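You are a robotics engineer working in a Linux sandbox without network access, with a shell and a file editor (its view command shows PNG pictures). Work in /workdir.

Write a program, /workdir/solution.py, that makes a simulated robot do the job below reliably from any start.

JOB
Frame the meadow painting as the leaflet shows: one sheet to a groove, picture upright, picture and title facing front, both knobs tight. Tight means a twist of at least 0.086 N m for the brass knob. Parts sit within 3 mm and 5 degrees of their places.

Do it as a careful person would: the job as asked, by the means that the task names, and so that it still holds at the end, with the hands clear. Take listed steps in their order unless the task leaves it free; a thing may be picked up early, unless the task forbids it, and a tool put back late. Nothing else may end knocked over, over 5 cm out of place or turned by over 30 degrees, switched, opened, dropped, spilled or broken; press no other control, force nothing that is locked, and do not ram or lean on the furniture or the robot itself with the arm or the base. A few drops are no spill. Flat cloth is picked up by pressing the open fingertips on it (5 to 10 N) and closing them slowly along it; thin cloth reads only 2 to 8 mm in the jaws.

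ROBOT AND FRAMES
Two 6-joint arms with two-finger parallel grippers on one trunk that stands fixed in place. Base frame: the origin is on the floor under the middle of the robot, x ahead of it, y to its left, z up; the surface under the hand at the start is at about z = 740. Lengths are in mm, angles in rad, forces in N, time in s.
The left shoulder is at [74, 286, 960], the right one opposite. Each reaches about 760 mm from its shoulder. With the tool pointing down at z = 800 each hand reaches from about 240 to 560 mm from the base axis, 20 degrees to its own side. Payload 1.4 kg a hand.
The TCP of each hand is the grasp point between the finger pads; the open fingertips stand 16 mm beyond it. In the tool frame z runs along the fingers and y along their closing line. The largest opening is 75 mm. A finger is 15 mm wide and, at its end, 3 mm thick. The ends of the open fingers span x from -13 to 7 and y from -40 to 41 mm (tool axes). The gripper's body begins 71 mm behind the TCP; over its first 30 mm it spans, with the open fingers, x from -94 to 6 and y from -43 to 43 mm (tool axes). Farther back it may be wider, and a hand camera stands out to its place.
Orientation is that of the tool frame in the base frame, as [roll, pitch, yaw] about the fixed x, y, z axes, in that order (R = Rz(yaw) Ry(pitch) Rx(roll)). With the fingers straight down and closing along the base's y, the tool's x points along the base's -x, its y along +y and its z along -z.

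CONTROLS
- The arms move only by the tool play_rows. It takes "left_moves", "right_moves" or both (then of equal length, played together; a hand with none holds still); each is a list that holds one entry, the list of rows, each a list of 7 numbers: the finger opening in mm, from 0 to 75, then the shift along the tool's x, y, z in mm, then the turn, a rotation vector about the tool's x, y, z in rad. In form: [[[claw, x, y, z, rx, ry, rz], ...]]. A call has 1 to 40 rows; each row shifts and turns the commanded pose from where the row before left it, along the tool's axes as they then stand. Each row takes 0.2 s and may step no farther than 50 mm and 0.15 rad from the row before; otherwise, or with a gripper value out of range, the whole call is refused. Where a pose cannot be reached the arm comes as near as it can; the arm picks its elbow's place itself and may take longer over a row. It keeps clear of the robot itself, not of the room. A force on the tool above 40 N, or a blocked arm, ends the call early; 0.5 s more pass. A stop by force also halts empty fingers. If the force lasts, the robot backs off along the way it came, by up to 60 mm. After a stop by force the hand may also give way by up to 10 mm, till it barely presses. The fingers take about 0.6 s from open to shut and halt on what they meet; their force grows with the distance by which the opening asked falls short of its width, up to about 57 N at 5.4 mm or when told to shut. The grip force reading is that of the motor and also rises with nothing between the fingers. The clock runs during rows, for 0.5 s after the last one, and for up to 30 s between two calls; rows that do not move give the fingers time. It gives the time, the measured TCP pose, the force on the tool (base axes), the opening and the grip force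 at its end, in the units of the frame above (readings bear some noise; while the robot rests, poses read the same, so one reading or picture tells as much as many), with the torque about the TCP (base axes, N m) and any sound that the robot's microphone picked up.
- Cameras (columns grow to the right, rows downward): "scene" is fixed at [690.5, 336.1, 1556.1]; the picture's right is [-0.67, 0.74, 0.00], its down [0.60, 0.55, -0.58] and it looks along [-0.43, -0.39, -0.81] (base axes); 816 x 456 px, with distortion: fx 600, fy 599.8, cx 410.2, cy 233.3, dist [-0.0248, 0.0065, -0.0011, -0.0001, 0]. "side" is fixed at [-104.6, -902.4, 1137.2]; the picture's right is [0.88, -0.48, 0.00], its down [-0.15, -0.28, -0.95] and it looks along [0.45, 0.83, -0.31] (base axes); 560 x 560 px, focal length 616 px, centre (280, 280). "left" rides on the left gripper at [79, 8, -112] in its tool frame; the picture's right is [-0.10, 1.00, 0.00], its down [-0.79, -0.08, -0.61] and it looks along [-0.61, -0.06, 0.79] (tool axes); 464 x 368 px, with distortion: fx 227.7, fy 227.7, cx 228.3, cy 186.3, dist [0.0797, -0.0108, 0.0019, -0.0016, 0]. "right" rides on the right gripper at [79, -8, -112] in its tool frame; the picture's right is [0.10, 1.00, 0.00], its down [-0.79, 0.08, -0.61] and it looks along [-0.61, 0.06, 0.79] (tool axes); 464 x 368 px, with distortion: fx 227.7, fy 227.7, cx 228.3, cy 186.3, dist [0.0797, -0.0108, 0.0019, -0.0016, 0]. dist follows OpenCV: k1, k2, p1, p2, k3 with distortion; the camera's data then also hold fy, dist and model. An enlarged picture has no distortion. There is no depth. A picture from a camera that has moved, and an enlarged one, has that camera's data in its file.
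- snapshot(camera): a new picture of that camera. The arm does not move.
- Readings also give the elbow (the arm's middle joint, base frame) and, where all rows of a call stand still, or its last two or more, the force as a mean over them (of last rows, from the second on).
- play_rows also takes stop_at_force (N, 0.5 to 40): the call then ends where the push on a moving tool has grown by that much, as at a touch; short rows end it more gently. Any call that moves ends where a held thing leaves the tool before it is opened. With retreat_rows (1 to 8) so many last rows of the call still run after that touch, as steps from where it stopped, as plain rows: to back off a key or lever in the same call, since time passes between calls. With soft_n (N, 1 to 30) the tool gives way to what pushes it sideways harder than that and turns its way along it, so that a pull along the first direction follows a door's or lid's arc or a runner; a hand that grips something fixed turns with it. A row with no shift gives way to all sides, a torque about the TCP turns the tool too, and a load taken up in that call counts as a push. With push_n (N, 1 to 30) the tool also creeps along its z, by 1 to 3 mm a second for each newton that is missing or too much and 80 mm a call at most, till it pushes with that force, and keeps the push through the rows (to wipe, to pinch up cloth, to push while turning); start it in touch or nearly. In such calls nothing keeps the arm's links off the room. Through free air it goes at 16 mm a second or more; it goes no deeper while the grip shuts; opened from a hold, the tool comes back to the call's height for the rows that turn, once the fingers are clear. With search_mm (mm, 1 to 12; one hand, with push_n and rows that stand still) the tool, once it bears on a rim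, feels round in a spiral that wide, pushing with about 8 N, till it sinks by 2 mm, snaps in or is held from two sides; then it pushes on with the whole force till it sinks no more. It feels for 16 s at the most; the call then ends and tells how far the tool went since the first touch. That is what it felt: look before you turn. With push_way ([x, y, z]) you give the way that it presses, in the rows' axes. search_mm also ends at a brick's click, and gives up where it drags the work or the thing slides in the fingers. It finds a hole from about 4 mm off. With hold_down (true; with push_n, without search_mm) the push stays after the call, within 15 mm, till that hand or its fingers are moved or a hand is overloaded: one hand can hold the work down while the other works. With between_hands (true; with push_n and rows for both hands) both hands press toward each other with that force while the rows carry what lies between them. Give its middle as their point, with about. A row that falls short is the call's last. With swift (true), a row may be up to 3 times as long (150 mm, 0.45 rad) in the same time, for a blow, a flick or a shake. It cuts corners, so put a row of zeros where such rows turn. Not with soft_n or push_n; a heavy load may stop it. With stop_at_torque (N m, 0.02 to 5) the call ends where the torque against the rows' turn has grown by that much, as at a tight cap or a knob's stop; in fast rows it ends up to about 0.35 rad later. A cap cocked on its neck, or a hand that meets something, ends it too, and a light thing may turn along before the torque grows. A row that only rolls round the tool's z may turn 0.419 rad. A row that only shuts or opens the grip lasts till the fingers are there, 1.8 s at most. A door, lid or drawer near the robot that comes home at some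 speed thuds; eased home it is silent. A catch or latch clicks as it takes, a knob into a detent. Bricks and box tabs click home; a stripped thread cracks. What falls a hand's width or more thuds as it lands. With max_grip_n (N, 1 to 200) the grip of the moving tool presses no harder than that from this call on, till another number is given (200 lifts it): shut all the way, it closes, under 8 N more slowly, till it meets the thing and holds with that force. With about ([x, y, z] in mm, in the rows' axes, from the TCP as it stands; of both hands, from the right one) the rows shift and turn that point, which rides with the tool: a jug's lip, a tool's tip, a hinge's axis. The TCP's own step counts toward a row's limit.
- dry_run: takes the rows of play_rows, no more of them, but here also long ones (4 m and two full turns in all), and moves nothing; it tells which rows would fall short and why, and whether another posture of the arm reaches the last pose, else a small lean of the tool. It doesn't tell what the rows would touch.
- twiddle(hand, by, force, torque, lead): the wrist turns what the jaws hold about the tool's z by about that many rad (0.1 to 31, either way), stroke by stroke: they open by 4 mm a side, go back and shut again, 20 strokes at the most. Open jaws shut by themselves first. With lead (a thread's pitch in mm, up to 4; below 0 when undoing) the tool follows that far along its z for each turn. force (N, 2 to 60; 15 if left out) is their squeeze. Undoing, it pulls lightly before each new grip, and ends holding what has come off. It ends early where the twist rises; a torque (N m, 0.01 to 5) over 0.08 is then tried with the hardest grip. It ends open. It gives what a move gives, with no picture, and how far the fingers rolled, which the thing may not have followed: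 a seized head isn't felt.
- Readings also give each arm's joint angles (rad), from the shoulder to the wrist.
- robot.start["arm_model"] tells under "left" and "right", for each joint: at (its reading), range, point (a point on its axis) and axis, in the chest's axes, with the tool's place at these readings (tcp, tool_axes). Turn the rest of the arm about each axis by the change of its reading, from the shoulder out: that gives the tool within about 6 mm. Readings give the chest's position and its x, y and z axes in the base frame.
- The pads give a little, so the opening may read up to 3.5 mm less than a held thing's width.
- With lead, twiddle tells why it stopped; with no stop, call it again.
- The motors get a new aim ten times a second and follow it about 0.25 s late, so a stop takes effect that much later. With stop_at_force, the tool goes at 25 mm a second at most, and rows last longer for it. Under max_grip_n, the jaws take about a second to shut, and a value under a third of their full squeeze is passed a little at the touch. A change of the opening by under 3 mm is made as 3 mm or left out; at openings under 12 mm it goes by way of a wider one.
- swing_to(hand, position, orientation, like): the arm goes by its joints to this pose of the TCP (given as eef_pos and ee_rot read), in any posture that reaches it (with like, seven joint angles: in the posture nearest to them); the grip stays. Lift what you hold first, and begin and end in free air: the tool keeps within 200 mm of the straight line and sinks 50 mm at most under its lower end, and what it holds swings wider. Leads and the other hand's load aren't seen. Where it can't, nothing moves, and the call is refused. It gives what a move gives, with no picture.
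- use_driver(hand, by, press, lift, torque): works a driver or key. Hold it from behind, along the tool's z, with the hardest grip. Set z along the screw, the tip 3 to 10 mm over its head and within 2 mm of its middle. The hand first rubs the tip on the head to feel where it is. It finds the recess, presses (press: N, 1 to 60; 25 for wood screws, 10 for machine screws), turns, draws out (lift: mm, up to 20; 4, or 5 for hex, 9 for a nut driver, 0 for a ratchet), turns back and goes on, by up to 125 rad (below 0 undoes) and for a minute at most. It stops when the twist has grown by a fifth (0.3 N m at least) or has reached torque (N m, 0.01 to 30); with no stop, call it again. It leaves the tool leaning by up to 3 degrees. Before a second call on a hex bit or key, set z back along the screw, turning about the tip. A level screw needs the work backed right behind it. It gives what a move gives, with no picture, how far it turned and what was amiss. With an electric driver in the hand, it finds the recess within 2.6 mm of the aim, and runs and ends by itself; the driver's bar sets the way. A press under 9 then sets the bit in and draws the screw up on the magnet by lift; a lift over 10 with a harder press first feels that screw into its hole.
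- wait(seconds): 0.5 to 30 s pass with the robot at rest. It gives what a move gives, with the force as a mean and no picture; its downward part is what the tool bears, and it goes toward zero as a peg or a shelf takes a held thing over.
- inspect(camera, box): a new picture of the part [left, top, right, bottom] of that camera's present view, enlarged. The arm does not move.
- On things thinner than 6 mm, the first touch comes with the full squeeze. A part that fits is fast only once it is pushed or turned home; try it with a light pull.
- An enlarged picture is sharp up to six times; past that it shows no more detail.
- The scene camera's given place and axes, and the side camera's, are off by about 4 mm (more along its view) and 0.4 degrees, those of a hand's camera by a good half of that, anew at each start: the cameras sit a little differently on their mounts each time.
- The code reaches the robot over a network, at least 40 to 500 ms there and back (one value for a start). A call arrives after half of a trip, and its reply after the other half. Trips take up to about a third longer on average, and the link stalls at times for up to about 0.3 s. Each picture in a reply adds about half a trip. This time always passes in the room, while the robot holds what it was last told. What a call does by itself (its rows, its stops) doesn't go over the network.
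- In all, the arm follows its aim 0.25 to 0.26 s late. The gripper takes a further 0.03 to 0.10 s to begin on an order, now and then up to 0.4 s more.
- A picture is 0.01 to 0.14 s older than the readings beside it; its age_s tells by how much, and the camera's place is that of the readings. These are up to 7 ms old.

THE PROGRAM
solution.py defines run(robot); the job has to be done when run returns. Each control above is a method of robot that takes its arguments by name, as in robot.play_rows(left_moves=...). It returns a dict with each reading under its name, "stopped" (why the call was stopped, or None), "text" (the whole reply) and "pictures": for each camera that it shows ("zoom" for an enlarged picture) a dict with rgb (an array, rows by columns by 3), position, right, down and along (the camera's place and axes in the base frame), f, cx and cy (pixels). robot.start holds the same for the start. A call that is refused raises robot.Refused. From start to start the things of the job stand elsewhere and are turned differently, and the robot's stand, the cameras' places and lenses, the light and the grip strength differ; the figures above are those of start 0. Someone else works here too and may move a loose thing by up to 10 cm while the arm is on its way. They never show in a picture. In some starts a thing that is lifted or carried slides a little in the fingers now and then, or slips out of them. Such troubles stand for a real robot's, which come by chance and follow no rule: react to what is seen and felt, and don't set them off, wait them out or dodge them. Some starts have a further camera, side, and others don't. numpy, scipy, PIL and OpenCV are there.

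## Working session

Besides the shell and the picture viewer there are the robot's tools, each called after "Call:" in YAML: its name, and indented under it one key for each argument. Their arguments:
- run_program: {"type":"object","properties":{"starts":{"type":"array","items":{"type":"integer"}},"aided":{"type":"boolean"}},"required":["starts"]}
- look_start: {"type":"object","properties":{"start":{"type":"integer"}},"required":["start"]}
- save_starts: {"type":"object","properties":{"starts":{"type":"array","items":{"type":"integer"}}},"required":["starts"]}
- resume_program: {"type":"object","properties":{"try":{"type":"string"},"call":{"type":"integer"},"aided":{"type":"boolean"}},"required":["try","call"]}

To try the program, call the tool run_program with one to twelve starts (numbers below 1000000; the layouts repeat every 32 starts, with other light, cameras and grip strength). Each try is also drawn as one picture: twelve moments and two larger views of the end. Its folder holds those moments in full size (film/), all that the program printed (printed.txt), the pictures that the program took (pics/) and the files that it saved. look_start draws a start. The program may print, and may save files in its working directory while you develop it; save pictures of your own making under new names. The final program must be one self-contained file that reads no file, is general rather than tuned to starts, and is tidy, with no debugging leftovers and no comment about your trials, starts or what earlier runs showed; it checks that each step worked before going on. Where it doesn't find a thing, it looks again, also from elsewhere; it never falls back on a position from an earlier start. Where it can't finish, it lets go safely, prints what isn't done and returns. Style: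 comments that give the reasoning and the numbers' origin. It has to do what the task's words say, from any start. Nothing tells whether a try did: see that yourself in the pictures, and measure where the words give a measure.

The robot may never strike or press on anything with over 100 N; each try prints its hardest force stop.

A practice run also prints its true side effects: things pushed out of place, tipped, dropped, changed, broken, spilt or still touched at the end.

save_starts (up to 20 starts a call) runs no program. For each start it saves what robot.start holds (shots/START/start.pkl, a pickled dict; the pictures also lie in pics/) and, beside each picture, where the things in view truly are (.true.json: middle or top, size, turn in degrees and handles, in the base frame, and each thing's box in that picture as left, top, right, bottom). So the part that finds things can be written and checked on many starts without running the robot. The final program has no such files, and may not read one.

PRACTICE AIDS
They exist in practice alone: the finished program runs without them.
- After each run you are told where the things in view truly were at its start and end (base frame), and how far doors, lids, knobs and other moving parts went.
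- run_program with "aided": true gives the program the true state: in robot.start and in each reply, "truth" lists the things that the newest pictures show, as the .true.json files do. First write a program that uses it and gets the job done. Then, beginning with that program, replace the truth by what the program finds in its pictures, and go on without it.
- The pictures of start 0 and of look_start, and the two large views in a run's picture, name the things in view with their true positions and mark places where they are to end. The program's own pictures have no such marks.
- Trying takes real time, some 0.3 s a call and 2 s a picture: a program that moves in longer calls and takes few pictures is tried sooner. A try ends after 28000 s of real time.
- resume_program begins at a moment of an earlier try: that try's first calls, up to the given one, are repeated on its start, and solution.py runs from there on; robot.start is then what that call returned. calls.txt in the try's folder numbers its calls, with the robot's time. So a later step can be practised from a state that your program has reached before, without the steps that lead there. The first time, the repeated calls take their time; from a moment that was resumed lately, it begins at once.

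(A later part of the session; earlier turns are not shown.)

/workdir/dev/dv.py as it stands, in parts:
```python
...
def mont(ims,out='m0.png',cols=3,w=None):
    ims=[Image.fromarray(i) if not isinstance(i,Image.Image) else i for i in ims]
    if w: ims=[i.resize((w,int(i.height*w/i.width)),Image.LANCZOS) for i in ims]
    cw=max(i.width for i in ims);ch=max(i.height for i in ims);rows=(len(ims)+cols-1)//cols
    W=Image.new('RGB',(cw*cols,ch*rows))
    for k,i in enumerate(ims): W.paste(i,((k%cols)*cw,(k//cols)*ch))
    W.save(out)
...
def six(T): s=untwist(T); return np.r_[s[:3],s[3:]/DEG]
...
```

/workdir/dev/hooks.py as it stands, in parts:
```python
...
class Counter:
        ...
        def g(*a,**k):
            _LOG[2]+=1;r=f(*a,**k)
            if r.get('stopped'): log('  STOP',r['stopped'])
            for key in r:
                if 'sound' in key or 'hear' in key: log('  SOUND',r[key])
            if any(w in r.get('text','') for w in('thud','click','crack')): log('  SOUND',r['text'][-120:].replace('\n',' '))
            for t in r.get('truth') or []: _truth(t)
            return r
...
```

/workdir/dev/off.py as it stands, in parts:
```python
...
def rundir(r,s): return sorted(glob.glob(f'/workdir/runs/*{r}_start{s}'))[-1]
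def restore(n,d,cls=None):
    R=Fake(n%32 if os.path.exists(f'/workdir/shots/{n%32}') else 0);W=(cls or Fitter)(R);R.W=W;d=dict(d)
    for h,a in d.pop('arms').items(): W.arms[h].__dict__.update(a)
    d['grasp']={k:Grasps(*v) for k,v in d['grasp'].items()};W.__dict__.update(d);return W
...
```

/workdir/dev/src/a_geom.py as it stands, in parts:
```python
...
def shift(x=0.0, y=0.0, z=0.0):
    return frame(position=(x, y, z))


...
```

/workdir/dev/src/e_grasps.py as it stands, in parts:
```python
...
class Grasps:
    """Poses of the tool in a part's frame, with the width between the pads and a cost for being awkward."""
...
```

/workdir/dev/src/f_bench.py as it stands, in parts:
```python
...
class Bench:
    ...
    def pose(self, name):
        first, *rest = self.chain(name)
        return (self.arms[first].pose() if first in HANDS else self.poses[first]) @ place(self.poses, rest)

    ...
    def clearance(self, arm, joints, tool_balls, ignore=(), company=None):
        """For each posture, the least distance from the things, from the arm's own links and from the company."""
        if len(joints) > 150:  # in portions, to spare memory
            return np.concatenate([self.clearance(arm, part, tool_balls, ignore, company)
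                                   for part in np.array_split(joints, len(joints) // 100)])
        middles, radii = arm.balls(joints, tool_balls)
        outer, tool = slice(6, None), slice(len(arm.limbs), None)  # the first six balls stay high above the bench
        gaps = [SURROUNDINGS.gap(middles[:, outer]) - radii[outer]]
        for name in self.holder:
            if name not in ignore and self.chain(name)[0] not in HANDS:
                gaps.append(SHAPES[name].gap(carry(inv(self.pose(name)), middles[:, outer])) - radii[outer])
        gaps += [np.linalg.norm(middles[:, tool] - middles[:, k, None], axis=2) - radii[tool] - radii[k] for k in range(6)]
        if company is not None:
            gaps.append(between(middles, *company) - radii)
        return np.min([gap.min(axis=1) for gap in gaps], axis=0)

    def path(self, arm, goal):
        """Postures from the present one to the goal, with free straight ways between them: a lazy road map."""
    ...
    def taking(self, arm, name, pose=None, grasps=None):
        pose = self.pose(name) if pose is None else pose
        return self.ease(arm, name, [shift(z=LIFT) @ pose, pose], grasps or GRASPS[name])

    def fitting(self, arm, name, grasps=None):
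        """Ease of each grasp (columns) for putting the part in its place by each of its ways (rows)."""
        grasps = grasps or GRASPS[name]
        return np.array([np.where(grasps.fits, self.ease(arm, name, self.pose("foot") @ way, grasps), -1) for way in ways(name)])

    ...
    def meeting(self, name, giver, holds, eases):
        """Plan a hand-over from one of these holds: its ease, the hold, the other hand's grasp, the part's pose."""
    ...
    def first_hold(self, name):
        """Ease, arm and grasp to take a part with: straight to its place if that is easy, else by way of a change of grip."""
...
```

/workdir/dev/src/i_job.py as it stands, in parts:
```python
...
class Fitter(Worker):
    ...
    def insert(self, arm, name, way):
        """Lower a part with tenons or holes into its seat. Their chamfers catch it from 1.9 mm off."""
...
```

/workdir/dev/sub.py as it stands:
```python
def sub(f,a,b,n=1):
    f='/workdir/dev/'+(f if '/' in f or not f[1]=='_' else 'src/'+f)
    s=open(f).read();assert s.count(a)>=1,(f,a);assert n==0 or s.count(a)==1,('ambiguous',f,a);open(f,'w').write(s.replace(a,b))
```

```bash
cd /workdir; cat dev/dv.py dev/hooks.py dev/run1.py dev/mk.sh dev/off.py dev/sum.sh dev/tr.sh dev/ml.py dev/sub.py
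```

```text
# dev helpers (exec after the src files)
import pickle,time,json,sys,os
from PIL import Image,ImageDraw
np.set_printoptions(precision=2, suppress=True, linewidth=200)
def overlay(view,poses,scale=1,text='',col=None):
    view.trace(poses,5);px=view.project(poses)
    im=cv2.resize(view.picture.rgb,None,fx=scale,fy=scale,interpolation=cv2.INTER_CUBIC)
    off,w=view.match(px,1.2)
    for p,o,k in zip(px,off,w):
        c=(0,200,0) if abs(o)<1 and k>0.3 else (255,0,0)
        cv2.circle(im,(int(round((p[0]+.5)*scale*4-2)),int(round((p[1]+.5)*scale*4-2))),3,col or c,-1,cv2.LINE_AA,2)
    cv2.putText(im,text,(3,14),0,0.45,(0,0,255),1,cv2.LINE_AA)
    return im
def mont(ims,out='m0.png',cols=3,w=None):
    ims=[Image.fromarray(i) if not isinstance(i,Image.Image) else i for i in ims]
    if w: ims=[i.resize((w,int(i.height*w/i.width)),Image.LANCZOS) for i in ims]
    cw=max(i.width for i in ims);ch=max(i.height for i in ims);rows=(len(ims)+cols-1)//cols
    W=Image.new('RGB',(cw*cols,ch*rows))
    for k,i in enumerate(ims): W.paste(i,((k%cols)*cw,(k//cols)*ch))
    W.save(out)
def rpose(r,h): return frame(Rotation.from_euler('xyz',r[h+'_ee_rot']).as_matrix(), r[h+'_eef_pos'])
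def six(T): s=untwist(T); return np.r_[s[:3],s[3:]/DEG]
def tpose(t,dz=0): return level(t['centre'][0],t['centre'][1],t['centre'][2]+dz,t['yaw']+90)
def fit_dims(make,dims,fits,rounds=4,sig=None):
    """make(dims)->{name:shape}; fits: list of Fit. Joint GN on dims with per-fit poses marginalised."""
    keys=[k for k in dims if sig is None or k in sig];d0=dict(dims)
    for it in range(rounds):
        reach=[3,2,1.5,1.2,1.2,1.2,1.2,1.2][min(it,7)]
        H=np.diag([1/(sig[k] if sig else 1.)**2 for k in keys]);g=H@np.array([d0[k]-dims[k] for k in keys])
        shp=make(dims);alt=[make({**dims,k:dims[k]+0.01}) for k in keys]
        for F in fits:
            for v in F.views: v.bodies={n:(shp.get(n.rstrip('0123456789'),s),c) for n,(s,c) in v.bodies.items()}
            F.refine((reach,));found=F.linearise(4);poses=F.poses();A=[];B=[];O=[];W=[]
            for v,(px,rate) in zip(F.views,found):
                if not len(px): continue
                o,w=v.match(px,reach);D=np.zeros((len(px),len(keys)));base=dict(v.points)
                for n,(s,c) in v.bodies.items():
                    b=n.rstrip('0123456789')
                    if b not in shp or not len(base[n]): continue
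                    eye=(inv(place(poses,c))@place(poses,v.camera))[:3,3];E=s.outline(eye);P=base[n];d=E[:,1]-E[:,0]
                    t=np.clip(np.einsum('nek,ek->ne',P[:,None]-E[:,0],d)/np.maximum((d*d).sum(1),1e-9),0,1)
                    e=np.linalg.norm(P[:,None]-E[:,0]-t[...,None]*d,axis=2).argmin(1);t=t[np.arange(len(P)),e][:,None]
                    for j,a in enumerate(alt):
                        E2=a[b].outline(eye);v.points[n]=E2[e,0]*(1-t)+E2[e,1]*t
                        D[:,j]+=((v.project(poses)-px)*v.normals).sum(1)/0.01
                    v.points[n]=base[n]
                A.append(np.einsum('nk,nkd->nd',v.normals,rate));B.append(D);O.append(o);W.append(w/(1+(o/(0.6*reach))**2)**2)
            if not A: continue
            A,B,O,W=map(np.concatenate,(A,B,O,W))
            Haa=np.eye(A.shape[1])+A.T@(A*W[:,None]);Hab=A.T@(B*W[:,None]);ga=A.T@(W*O)-F.z
            H+=B.T@(B*W[:,None])-Hab.T@np.linalg.solve(Haa,Hab);g+=B.T@(W*O)-Hab.T@np.linalg.solve(Haa,ga)
        st=np.linalg.solve(H,g);sd=np.sqrt(np.diag(np.linalg.inv(H)))
        dims={**dims,**{k:dims[k]+s for k,s in zip(keys,st)}}
    print(' '.join(f'{k}={dims[k]:.2f}({s:.2f})' for k,s in zip(keys,sd)))
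    return dims
def true_world(tr):
    t={}
    for x in tr: t.setdefault(x['name'],[]).append(x)
    P=dict(foot=tpose(t['frame foot'][0],11),board=tpose(t['frame parts board'][0],11),rack=tpose(t['sheet rack'][0],-6))
    for n,(b,T) in STORED.items(): P[n]=P[b]@T
    return P
def all_truth(n):
    t={}
    for f in glob.glob(f'shots/{n}/pics/*.true.json'):
        for x in json.load(open(f))['things']: t[(x['name'],tuple(x['centre']))]=x
    return list(t.values())
def truth_bench(B,tr):
    t={x['name']:x for x in tr};P=true_world(tr);flat=spread((3,3,0),(0,0,1))
    for n in('foot','board','rack'): B.put(n,P[n])
    for n,(b,T) in STORED.items(): B.put(n,T,b)
    if 'frame leaflet' in t: L=tpose(t['frame leaflet']);L[2,3]=740;B.put('leaflet',L@shift(-96.5))
    else: B.put('leaflet',level(P['foot'][0,3]+110,P['foot'][1,3],740))
    for n in('bottom rail','title block'):
        if n in t: B.put(n,tpose(t[n])@turn(Y,t[n]['tilt'])@shift(z=-5 if n[0]=='b' else -4))
    return B
import glob
# dev logging by wrapping methods
_LOG=[None,0,0]
def log(*a):
    if _LOG[0] is None: _LOG[0]=open('trace.txt','w')
    print(*[f'{x:.2f}' if isinstance(x,float) else x for x in a],file=_LOG[0],flush=True)
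def sh(n): return {'first upright':'u1','second upright':'u2','first knob':'k1','second knob':'k2','left':'L','right':'R'}.get(n,n.split()[0])
def save_fit(fit,tag):
    ims=[overlay(v,fit.poses(),1.5,tag) for v in fit.views];h=max(i.shape[0] for i in ims)
    im=np.hstack([np.pad(i,((0,h-i.shape[0]),(0,0),(0,0))) for i in ims]);_LOG[1]+=1
    cv2.imwrite(f'L{_LOG[1]:03d}.jpg',im[...,::-1],[1,88])
    log(f'  L{_LOG[1]:03d}',tag,*[f"{sh(n)}:{fit.count[n]}/{fit.support[n]:.2f}" for n in fit.count if fit.count[n] or n not in POSTS],*[f"{sh(n)}{six(inv(fit.prior[n])@fit[n]).round(1).tolist()}".replace(', ',' ').replace('-0.0','0').replace('0.0','0') for n in fit.free if n in fit.count and fit.count[n] or n in HANDS])
def hook(cls,name,before=None,after=None):
    if not hasattr(cls,name): return
    old=getattr(cls,name)
    def new(self,*a,**k):
        if before: before(self,*a,**k)
        try: r=old(self,*a,**k)
        except Trouble as e:
            if before: log('  !!',name,e)
            raise
        if after: after(self,r,*a,**k)
        return r
    setattr(cls,name,new)
def brief(x): return x.hand if isinstance(x,Arm) else x if isinstance(x,(str,int,float)) else ('tool'+str(six(x.tools[0]).round().astype(int).tolist()).replace(', ',' ') if isinstance(x,Grasps) and len(x.tools)==1 else '')
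_TR={}
def _truth(t):
    old=_TR.setdefault(t['name'],[]);c=np.array(t['centre'])
    if old and min(np.linalg.norm(c-o) for o in old)>3 and t['name'] in('frame foot','sheet rack','frame parts board','frame leaflet'): log('  MOVED',t['name'],c,t['yaw'],t['tilt'],f'c{_LOG[2]}')
    if not old or min(np.linalg.norm(c-o) for o in old)>3: old.append(c)
    _TR.setdefault('last',{})[t['name']]=t
class Counter:
    def __init__(s,r): s._r=r;s.start=r.start;s.Refused=r.Refused
    def __getattr__(s,n):
        f=getattr(s._r,n)
        def g(*a,**k):
            _LOG[2]+=1;r=f(*a,**k)
            if r.get('stopped'): log('  STOP',r['stopped'])
            for key in r:
                if 'sound' in key or 'hear' in key: log('  SOUND',r[key])
            if any(w in r.get('text','') for w in('thud','click','crack')): log('  SOUND',r['text'][-120:].replace('\n',' '))
            for t in r.get('truth') or []: _truth(t)
            return r
        return g
hook(Worker,'look',after=lambda s,r,arms,doubts,*a,**k:save_fit(r,'+'.join(x.hand[0] for x in arms)))
hook(Worker,'settle',after=lambda s,r,arm,pose,tol,point=(0,0,0),run_up=(),rounds=0:log('  settle',tol,(carry(pose,point)-carry(arm.pose(),point)).round(1),'trim',arm.trim.round(1),f'c{_LOG[2]}'))
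def _sight(s,r,arm,bases,doubt):
    log('  sight',arm.hand,*[f"{x[2]}{six(inv(arm.pose()@arm.camera())@s.pose(x[2])@x[3]).round(1).tolist()}".replace(', ',' ') for x in r])
hook(Worker,'sight',after=_sight)
def _flaws(s,r,*a):
    for a in s.arms.values(): log('flaws',a.hand,(a.flaws[0]/DEG).round(1),a.flaws[3,:3].round(1),(a.flaws[3,3:]/DEG).round(1),a.flaws[4,:3].round(1))
    log('bases',*[six(s.pose(n))[[0,1,5]].round(1) for n in('foot','board','rack')])
hook(Worker,'survey',after=_flaws)
for _n in ('take','hand_over','set_down','fit_part','line_up','insert','thread','let_go','park','screw','draw_foot','find','press','tighten'):
    hook(Fitter,_n,before=(lambda n:lambda s,*a,**k:log(n,*[brief(x) for x in (*a,*k.values())],f'c{_LOG[2]}'))(_n))
hook(Bench,'path',after=lambda s,r,arm,goal:r is None and log('  nopath',arm.hand,s.clearance(arm,np.array([arm.joints,goal]),s.tool_balls(arm),company=s.company(s.other(arm)))))
def _meas(s,r,arm,name):
    log('    at',name,six(inv(s.site(name)@SEATS[name])@s.pose(name)@(FLIP if name.endswith('rail') and abs(heading(inv(s.site(name))@s.pose(name)))>90 else np.eye(4))).round(1))
_JD=[]
def _play(s,r,arm,*a,**k):
    _JD.append((arm.hand,arm.inverse(arm.aim)[0],arm.joints,s.reply[arm.hand+'_contact_force'],s.reply[arm.hand+'_ft_torque']))
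    if len(_JD)%20==0: pickle.dump(_JD,open('jd.pkl','wb'))
hook(Worker,'play',after=_play)
def _state(W):
    d={k:v for k,v in W.__dict__.items() if k not in('robot','reply')};d['arms']={h:a.__dict__ for h,a in W.arms.items()}
    d['grasp']={k:(g.tools,g.widths,g.costs,g.fits) for k,g in W.grasp.items()};return d
def _look(s,fit,arms,doubts,focus=None,beside=()):
    pics=[dict(jpg=cv2.imencode('.png',v.picture.rgb)[1],f=v.picture.f,middle=v.picture.middle,pose=v.picture.pose) for v in fit.views]
    pickle.dump((_state(s),[a.hand for a in arms],doubts,focus,list(beside),pics),open(f'L{_LOG[1]:03d}.pkl','wb'))
hook(Worker,'look',after=_look)
hook(Fitter,'measure',after=_meas)
hook(Fitter,'lag',after=lambda s,r,arm,*a:log('  lag',float(r),(arm.pose()[:3,3]-arm.pose(arm.goal)[:3,3]).round(1),s.reply[arm.hand+'_contact_force']))
hook(Fitter,'close_on',after=lambda s,r,arm,name,g:log('  width',s.reply[arm.hand+'_gripper_width'],'of',g.widths[0],s.reply[arm.hand+'_grip_force'],six(s.poses[name]@g.tools[0]).round(1)))
def load_state(robot,blob):
    import base64,zlib
    d,n=pickle.loads(zlib.decompress(base64.b64decode(blob)));_LOG[2]=n
    W=Fitter.__new__(Fitter);W.robot,W.reply=robot,robot.start;W.arms={}
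    for h,a in d.pop('arms').items():
        W.arms[h]=Arm.__new__(Arm);W.arms[h].__dict__.update({'lens':(227.7,np.array([228.3,186.3]),np.array([464,368])),**a})
    d['grasp']={k:Grasps(*v) for k,v in d['grasp'].items()};W.__dict__.update(d);return W
def save_state(W,tag):
    d={k:v for k,v in W.__dict__.items() if k not in('robot','reply')};d['arms']={h:a.__dict__ for h,a in W.arms.items()}
    d['grasp']={k:(g.tools,g.widths,g.costs,g.fits) for k,g in W.grasp.items()}
    pickle.dump((d,_LOG[2]),open(f'state_{_LOG[2]}.pkl','wb'));log('STATE',tag,'call',_LOG[2])
hook(Fitter,'knob_gap',after=lambda s,r,*a:log('    gap',float(r)))
hook(Fitter,'above',after=lambda s,r,*a:log('  above',float(r)))
def _tq(s,r,arm,*a,**k):
    if arm.claw==0 and not s.things(arm.hand) and abs(arm.opening-17)<4: log('    tq',s.reply[arm.hand+'_grip_force'],s.reply[arm.hand+'_ft_torque'][2])
hook(Worker,'glide',after=_tq)
def run(robot):
    if 'STATE' in globals(): W=load_state(Counter(robot),STATE)
    else:
        W=Fitter(Counter(robot))
        truth_bench(W,robot.start['truth']);W.margin=20
        for a in W.arms.values(): W.park(a)
        W.survey()
        try: W.draw_foot(level(428,W.pose('foot')[1,3],FOOT_Z,0))
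        except Trouble as e: print('foot',e);return
    for n in SEATS:
        if W.holder[n]=='foot': continue
        save_state(W,n)
        for t in W.robot.snapshot(camera='scene').get('truth',[]):
            if t['name']==n and n in('top rail','title block','bottom rail') and np.linalg.norm(W.pose(n)[:2,3]-t['centre'][:2])>25:
                log('REFOUND',t);W.put(n,tpose(t)@turn(Y,t['tilt'])@shift(z={'top':-10,'tit':-4,'bot':-5}[n[:3]]))
        try: W.do(n)
        except Trouble as e: print(n,e);log('FAILED',n,e);break
    else:
        for a in W.arms.values(): W.park(a)
        print('done')
#!/bin/bash
# mk.sh run1 [state.pkl]
cd /workdir; cat dev/src/[a-z]_*.py dev/dv.py dev/hooks.py ${1:+dev/$1.py} > solution.py
[ -n "$2" ] && python -c "import base64,zlib;print('STATE='+repr(base64.b64encode(zlib.compress(open('$2','rb').read()))))" >> solution.py
python -m py_compile solution.py
# offline harness: exec(open('dev/off.py').read())
import glob
for _f in sorted(glob.glob('/workdir/dev/src/[a-z]_*.py'))+['/workdir/dev/dv.py']: exec(compile(open(_f).read(),_f,'exec'))
class Fake:
    class Refused(Exception): pass
    def __init__(s,n):
        s.start=pickle.load(open(f'/workdir/shots/{n}/start.pkl','rb'));s.W=None;s.calls=0;s.rows=0
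    def play_rows(s,left_moves=None,right_moves=None,**k):
        r={'stopped':None};s.calls+=1
        for h,m in(('left',left_moves),('right',right_moves)):
            a=s.W.arms[h];T=a.aim;w=a.claw
            for row in (m[0] if m else []):
                assert np.linalg.norm(row[1:4])<=50 and np.linalg.norm(row[4:])<=0.15,row
                T=T@twist(np.array(row[1:]));s.rows+=1
            r.update({h+'_eef_pos':T[:3,3],h+'_ee_rot':Rotation.from_matrix(T[:3,:3]).as_euler('xyz'),h+'_gripper_width':w,h+'_contact_force':[0,0,0],h+'_ft_torque':[0,0,0],h+'_grip_force':0})
        return r
def rundir(r,s): return sorted(glob.glob(f'/workdir/runs/*{r}_start{s}'))[-1]
def restore(n,d,cls=None):
    R=Fake(n%32 if os.path.exists(f'/workdir/shots/{n%32}') else 0);W=(cls or Fitter)(R);R.W=W;d=dict(d)
    for h,a in d.pop('arms').items(): W.arms[h].__dict__.update(a)
    d['grasp']={k:Grasps(*v) for k,v in d['grasp'].items()};W.__dict__.update(d);return W
def load_look(r,s,k):
    d,hands,doubts,focus,beside,pics=pickle.load(open(f'{rundir(r,s)}/L{k:03d}.pkl','rb'));W=restore(s,d);P=[]
    for p in pics:
        T=p['pose'];P.append(Picture(dict(rgb=cv2.imdecode(p['jpg'],1),f=p['f'],cx=p['middle'][0]+.5,cy=p['middle'][1]+.5,position=T[:3,3],right=T[:3,0],down=T[:3,1],along=T[:3,2])))
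    W.pics=dict(zip(hands,P));W.picture=lambda arm,focus=None:W.pics[arm.hand]
    return W,[W.arms[h] for h in hands],doubts,focus,beside
def sh(n): return {'first upright':'u1','second upright':'u2','first knob':'k1','second knob':'k2','left':'L','right':'R'}.get(n,n.split()[0])
def show(fit):
    return ' '.join([f"{sh(n)}:{fit.count[n]}/{fit.support[n]:.2f}" for n in fit.count if fit.count[n]]+[f"{sh(n)}{six(inv(fit.prior[n])@fit[n]).round(1).tolist()}".replace(', ',' ').replace('-0.0','0').replace('0.0','0') for n in fit.free if fit.count.get(n,1)])
#!/bin/bash
for d in /workdir/runs/$1_start*; do echo -n "== ${d##*_}: "; grep -E "STATE|FAILED|MOVED|REFOUND|STOP|SOUND|TROUBLE|^hand_over|^set_down|^find|^line_up.*True" $d/trace.txt | cut -c1-${2:-120} | sed -E 's/STATE //;s/ call / /;s/^hand_over.*/HO/;s/^set_down.*/SD/;s/^line_up.*/RETRY/' | tr '\n' ';' ; echo; done
#!/bin/bash
# tr.sh RUN START from-pattern nlines [width]
f=$(ls -d /workdir/runs/*$1_start$2|tail -1)/trace.txt
awk -v p="$3" '$0~p{f=1} f' $f | grep -v "^  sight" | head -${4:-40} | cut -c1-${5:-210}
import sys,glob
from PIL import Image
# ml.py out_width RUN:START:Lnum ...
w=int(sys.argv[1]);ims=[]
for a in sys.argv[2:]:
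    r,s,n=a.split(':');d=sorted(glob.glob(f'/workdir/runs/*{r}_start{s}'))[-1]
    im=Image.open(f'{d}/L{int(n):03d}.jpg' if n.isdigit() else glob.glob(f'{d}/{n}*')[0]).convert('RGB');k=w/1392 if n.isdigit() else w/im.width
    ims.append(im.resize((int(im.width*k),int(im.height*k)),Image.LANCZOS))
rows=[[]]
for i in ims:
    if sum(x.width for x in rows[-1])+i.width>max(w,1400): rows.append([])
    rows[-1].append(i)
W=Image.new('RGB',(max(sum(x.width for x in r) for r in rows),sum(max(x.height for x in r) for r in rows)));y=0
for r in rows:
    x=0
    for i in r: W.paste(i,(x,y));x+=i.width
    y+=max(i.height for i in r)
W.save('/workdir/m0.png')
def sub(f,a,b,n=1):
    f='/workdir/dev/'+(f if '/' in f or not f[1]=='_' else 'src/'+f)
    s=open(f).read();assert s.count(a)>=1,(f,a);assert n==0 or s.count(a)==1,('ambiguous',f,a);open(f,'w').write(s.replace(a,b))
```

```bash
cd /workdir; python - <<'E'
import sys;sys.path.insert(0,'dev')
from sub import sub
sub('f_bench.py',"len(joints) // 100)","len(joints) // 100 + 1)")
E
dev/tr.sh 024 3 "STATE first up" 75 200
```

```text
STATE first upright call 53
take right first upright tool[-5 3 148 0 160 0] c54
  L003 r board:57/0.81 u1:84/0.92 u2:190/0.77 k1:0/0.00 k2:0/0.00 top:0/0.00 board[0.3 0.7 0 0 0 0.1] u1[0 0 0 0 0 0.2] R[0.1 -0.4 -0.1 0 0 0]
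  settle 1.50 [-0.3  0.   1.1] trim [ 1.   0.5 -2.6] c59
  settle 1.00 [-0.   0.5  2.9] trim [-0.  -1.3 -1. ] c62
  width 19.50 of 20.00 59.30 [-0.9 -0.  -2.2  0.  -0.   0. ]
fit_part right first upright c64
line_up right first upright  c64
park left c64
  L004 r+l foot:281/0.93 u1:534/0.96 foot[0.7 0 0 0 0 0] u1[0.8 -1.6 -0.2 -0.6 0 -0.2] R[0.6 -0.1 -0.5 -0.2 0 0] L[-0.4 0.3 -0.6 -0.1 0 0.1]
    at first upright [-4.8 -1.8 22.3 -0.5  1.2  0. ]
insert right first upright  c69
  settle 0.60 [0.2 0.3 0.2] trim [2.2 0.2 0.3] c72
  L005 r+l foot:287/0.92 u1:544/0.95 foot[0.1 0.2 0 0 0 0] u1[0 0 0 0 0 -0.1] R[0 -0.1 -0.4 -0.1 -0.1 0] L[-0.1 0 -0.1 0 0 0.1]
    at first upright [-0.4 -0.1 18.9  0.   0.4 -0. ]
  above 15.85
line_up right first upright  True c76
  L006 r+l foot:256/0.94 u1:631/0.94 foot[0 -0.5 0 0 0 0] u1[-0.2 0.1 0.3 0 0.1 0.4] R[0.6 -0.5 -0.5 -0.1 -0.1 0] L[-0.7 0.5 -0.8 -0.1 -0.1 0.1]
    at first upright [-1.9 -0.8 24.3 -0.3  0.6  0.3]
  settle 0.60 [ 0.1 -0.2  0.3] trim [1.7 1.2 0.5] c85
  L007 r+l foot:252/0.97 u1:635/0.93 foot[0.4 0.1 0 0 0 -0.1] u1[0 0.1 0.1 0 0 0.3] R[0.1 -0.1 -0.1 0 -0.1 0.1] L[0 -0.1 -0.2 -0.1 -0.1 0]
    at first upright [-0.5  0.2 18.7 -0.1  0.3  0.5]
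  above 8.96
  L008 r+l foot:220/0.96 u1:688/0.98 foot[0.2 0.3 0 0 0 0] u1[-0.2 0 0.2 0 0 0] R[0 0.2 0 -0.1 -0.1 0.1] L[0 -0.3 0.2 -0.2 0 0]
    at first upright [-0.2 -0.   0.5 -0.   0.1  0.2]
  above 0.49
let_go right first upright foot 14 c92
  L009 r+l foot:170/1.00 u1:660/0.87 foot[0.2 -0.1 0 0 0 0.1] u1[-0.4 0 0.2 0.2 -0.1 0.3] R[-0.2 -0.8 0 0 -0.1 0] L[0.2 0.2 -1.1 0.1 0 0]
STATE second upright call 96
take right second upright tool[-6 3 148 0 150 0] c97
  L010 r board:42/0.95 u2:69/0.87 k1:0/0.00 k2:0/0.00 top:0/0.00 board[0 -0.8 0 0 0 -0.1] u2[0 0 0 0 0 0.1] R[-0.2 0.4 -0.2 0 -0.1 0]
  settle 1.50 [ 0.1  1.  -0.3] trim [ 1.3 -0.5 -0.4] c102
  settle 1.00 [-1.4  0.1 -1.2] trim [1.3 1.1 0.7] c105
  width 19.40 of 20.00 58.90 [ 1.9 -0.   0.4  0.   0.2  0. ]
fit_part right second upright c107
line_up right second upright  c107
  !! line_up the right hand cannot reach there
  !! fit_part the right hand cannot reach there
FAILED second upright the right hand cannot reach there
```

```bash
cd /workdir; dev/tr.sh 024 9 "STATE first up" 45 200; ls runs | tail -20; du -sh runs; df -h /workdir | tail -1
```

```text
STATE first upright call 57
take right first upright tool[0 -4 147 -104 104 38] c58
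  L003 r board:20/0.77 u1:36/0.95 u2:72/0.88 k1:30/0.97 k2:0/0.00 top:0/0.00 board[0 0.7 0 0 0 0.1] u1[0 0 0 -0.1 0 0] R[-0.1 0 -0.7 0 0 0]
  settle 1.50 [0.5 0.9 2.1] trim [-0.5  1.2 -1. ] c63
  settle 1.00 [-0.6 -0.3 -1.1] trim [-0.5  1.2 -1. ] c64
  width 31.60 of 32.00 53.80 [ 1.1 -0.   0.5  0.   0.1 -0. ]
fit_part right first upright c66
line_up right first upright  c66
  L004 r+l foot:319/0.99 u1:635/0.98 foot[1.1 1.0 0 0 0 0.1] u1[-1.2 0.3 -0.2 -0.3 0.4 0] R[-0.2 -0.3 -1.0 0 0.1 0] L[-0.5 -1.0 0.3 0 0 0]
    at first upright [-5.5 -3.3 22.9 -0.8  1.3 -0.1]
insert right first upright  c70
  settle 0.60 [-0.5  0.1 -0.3] trim [1.9 1.9 1. ] c73
  L005 r+l foot:285/0.98 u1:645/0.97 foot[0 0.1 0 0 0 0] u1[0 0.1 0.1 0 0 0.1] R[0.2 0.1 -0.2 0 0 0] L[0.2 -0.1 -0.1 0 0 0]
    at first upright [ 0.8 -0.7 18.9 -0.3  0.2 -0. ]
  settle 0.60 [-0.2 -0.1  0.1] trim [1.7 1.8 1.4] c78
  L006 r+l foot:283/0.98 u1:652/0.98 foot[-0.1 0.1 0 0 0 0] u1[0 0 0 0 0 0] R[0.2 -0.2 -0.1 0 0 0] L[0.1 -0.2 -0.1 0 0 0]
    at first upright [ 0.8 -0.7 18.5 -0.3  0.3 -0.1]
  settle 0.60 [-0.   0.1  0.3] trim [1.7 1.8 1.4] c81
  L007 r+l foot:286/0.98 u1:663/0.99 foot[-0.1 0 0 0 0 0] u1[0 0 0 0 0 0] R[0 -0.1 0.1 0 0 0] L[-0.1 0 0 0 0 0]
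    at first upright [ 0.2 -0.7 18.3 -0.3  0.3 -0.1]
  settle 0.60 [-0.1 -0.3 -0.1] trim [1.7 1.6 1.5] c88
  L008 r+l foot:288/0.98 u1:657/0.98 foot[0 0 0 0 0 0] u1[0 0.1 0 0 0 0] R[-0.1 0.2 0 0 0 0] L[0 0.2 0.1 0 0 0]
    at first upright [ 0.2 -0.3 18.7 -0.2  0.3 -0.1]
  above 9.79
  L009 r+l foot:258/0.99 u1:667/1.00 foot[0.2 0.2 0 0 0 0] u1[0 -0.1 0.4 -0.1 0 0] R[-0.2 0.2 -0.1 0 0 0] L[-0.1 0.2 0.2 0.1 0.1 0]
    at first upright [ 0.2 -0.1  0.3 -0.1  0.1 -0.1]
  above 0.32
let_go right first upright foot 14 c95
  L010 r+l foot:134/1.00 u1:901/0.95 foot[0.2 -0.3 0 0 0 0] u1[0.2 0.1 0.6 0.1 0 0] R[0.1 0.2 0.4 -0.1 -0.1 0] L[0.1 0.1 0 0 0 0.1]
STATE second upright call 99
014_start1
015_start1
016_start1
017_start1
018_start1
019_start1
020_start1
021_start1
022_start1
023_start1
023_start11
023_start14
023_start3
023_start8
023_start9
024_start1
024_start11
024_start3
024_start8
024_start9
980M	runs
/dev/vda        252G  5.7G   76G   8% /
```

```bash
cd /workdir; cat > dev/t18.py <<'E'
exec(open('dev/off.py').read())
d,n=pickle.load(open(rundir('024',3)+'/state_96.pkl','rb'));W=restore(3,d)
name='second upright'
print(six(W.pose('foot')),six(W.pose(name)))
for a in W.arms.values(): print(a.hand,'take',W.taking(a,name).max(),(W.taking(a,name)>0.45).sum(),'fit',W.fitting(a,name).max(),(W.fitting(a,name)>0.45).sum())
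for k in range(3):
    t=time.time();e,a,g=W.first_hold(name);print(e,a.hand,six(g.tools[0]),time.time()-t,W.fitting(a,name,g))
    W.grasp[name]=g
    for j in range(3):
        t=time.time();r=W.meeting(name,a,g,np.ones(1));print('  ',r[0],r[2] and six(r[2].tools[0]),time.time()-t)
g2=Grasps(g.tools[0]@shift(-1.9,0,-.4),g.widths,0,g.fits);print(W.fitting(a,name,g2),W.meeting(name,a,g2,np.ones(1))[0])
E
python dev/t18.py
```

```text
[432.82 -22.21 762.     0.     0.     2.03] [ 540.54 -282.25  761.      0.      0.     -2.89]
left take -5.15 0 fit 1.0 19
right take 1.0 13 fit 1.0 14
1.0 right [ -6.23   3.   147.86   0.   150.     0.  ] 0.29451823234558105 [[-5.15]]
   1.0 [   8.01    3.     90.4   142.8     0.   -109.58] 0.18165278434753418
   1.0 [   8.01    3.     90.4   142.8     0.   -109.58] 0.1796567440032959
   1.0 [   8.01    3.     90.4   142.8     0.   -109.58] 0.18207097053527832
1.0 right [ -6.23   3.   147.86   0.   150.     0.  ] 0.29474496841430664 [[-5.15]]
   1.0 [   8.01    3.     90.4   142.8     0.   -109.58] 0.18603825569152832
   1.0 [   8.01    3.     90.4   142.8     0.   -109.58] 0.18969225883483887
   1.0 [   8.01    3.     90.4   142.8     0.   -109.58] 0.18445777893066406
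1.0 right [ -6.23   3.   147.86   0.   150.     0.  ] 0.29555273056030273 [[-5.15]]
   1.0 [   8.01    3.     90.4   142.8     0.   -109.58] 0.1903843879699707
   1.0 [   8.01    3.     90.4   142.8     0.   -109.58] 0.18856072425842285
   1.0 [   8.01    3.     90.4   142.8     0.   -109.58] 0.19220328330993652
[[-5.15]] -1
```

```bash
cd /workdir; python - <<'E'
exec(open('dev/off.py').read())
ims=[]
for n in (2,3,10,12,14,19):
    s=pickle.load(open(f'shots/{n}/start.pkl','rb'));ims.append(s['pictures']['scene']['rgb'])
mont(ims,cols=2)
for n in range(20):
    s=pickle.load(open(f'shots/{n}/start.pkl','rb'));p=s['pictures']
    print(n,np.round(s['left_eef_pos']),np.round(s['right_eef_pos']),np.round(p['scene']['position']),round(p['scene']['f']),p['scene']['rgb'].shape[:2],np.round(p['side']['position']) if 'side' in p else None)
E
```

```text
0 [270.  45. 986.] [ 279. -184. 1019.] [ 690.  336. 1556.] 600 (456, 816) [-105. -902. 1137.]
1 [350. 186. 964.] [ 260. -461. 1012.] [ 802.  548. 1373.] 541 (456, 816) [ 111. -179. 1787.]
2 [297. 150. 964.] [ 260. -472.  963.] [ 865.  415. 1486.] 594 (456, 816) [ 226. -194. 1786.]
3 [301. 143. 964.] [ 266. -461.  962.] [  440. -1086.  1690.] 600 (456, 816) [ 341.  876. 1104.]
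4 [ 319.  235. 1016.] [ 298. -405.  962.] [ 850.  516. 1552.] 600 (456, 816) [   1.   89. 2152.]
5 [ 291.  164. 1023.] [ 291. -419.  997.] [ 330.  759. 1435.] 599 (456, 816) [ -50.  258. 2089.]
6 [265.  65. 964.] [ 326. -222. 1010.] [-296. -634. 1397.] 600 (456, 816) [ 553. -220. 1760.]
7 [ 295.  158. 1010.] [ 276. -439.  963.] [ 822.  196. 1572.] 530 (456, 816) [ -39. -245. 1742.]
8 [336. 208. 964.] [ 309. -126.  964.] [ 827.  326. 1630.] 600 (456, 816) [  92.  -29. 1791.]
9 [ 287.  168. 1012.] [ 288. -423.  961.] [ 971.  329. 1496.] 534 (456, 816) [ 203.  230. 1773.]
10 [283. 177. 997.] [ 308. -128.  964.] [ 885. -102. 1604.] 600 (456, 816) [-100. -701. 1870.]
11 [312. 115. 965.] [ 260. -461. 1015.] [ 883.  236. 1615.] 592 (456, 816) [ 158.   50. 1798.]
12 [273.  20. 965.] [ 283. -176. 1029.] [ 826. -656. 1487.] 438 (456, 816) [ -913. -1381.  2243.]
13 [304. 140. 964.] [ 318. -102.  964.] [ 547. -860. 1434.] 426 (456, 816) [  -43. -1293.  1145.]
14 [ 270.  196. 1028.] [271. -34. 964.] [ 454. -713. 1406.] 452 (456, 816) [ -42.  205. 2128.]
15 [265.  64. 964.] [ 290. -165. 1022.] [ 744.  415. 1473.] 547 (456, 816) [   1.  144. 2063.]
16 [320.  95. 964.] [ 239. -491.  964.] [  174. -1128.  1652.] 600 (456, 816) [ 525. -291. 1800.]
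17 [310. 241. 964.] [ 288. -423. 1004.] [ 924.  353. 1631.] 578 (456, 816) [ 131.  307. 1819.]
18 [374. 198. 964.] [ 283. -432. 1015.] [ 759.  377. 1561.] 550 (456, 816) [ 116.  -49. 1804.]
19 [ 254.   99. 1021.] [ 336. -207.  964.] [ 443.  659. 1353.] 578 (456, 816) [ 158. -274. 1788.]
```

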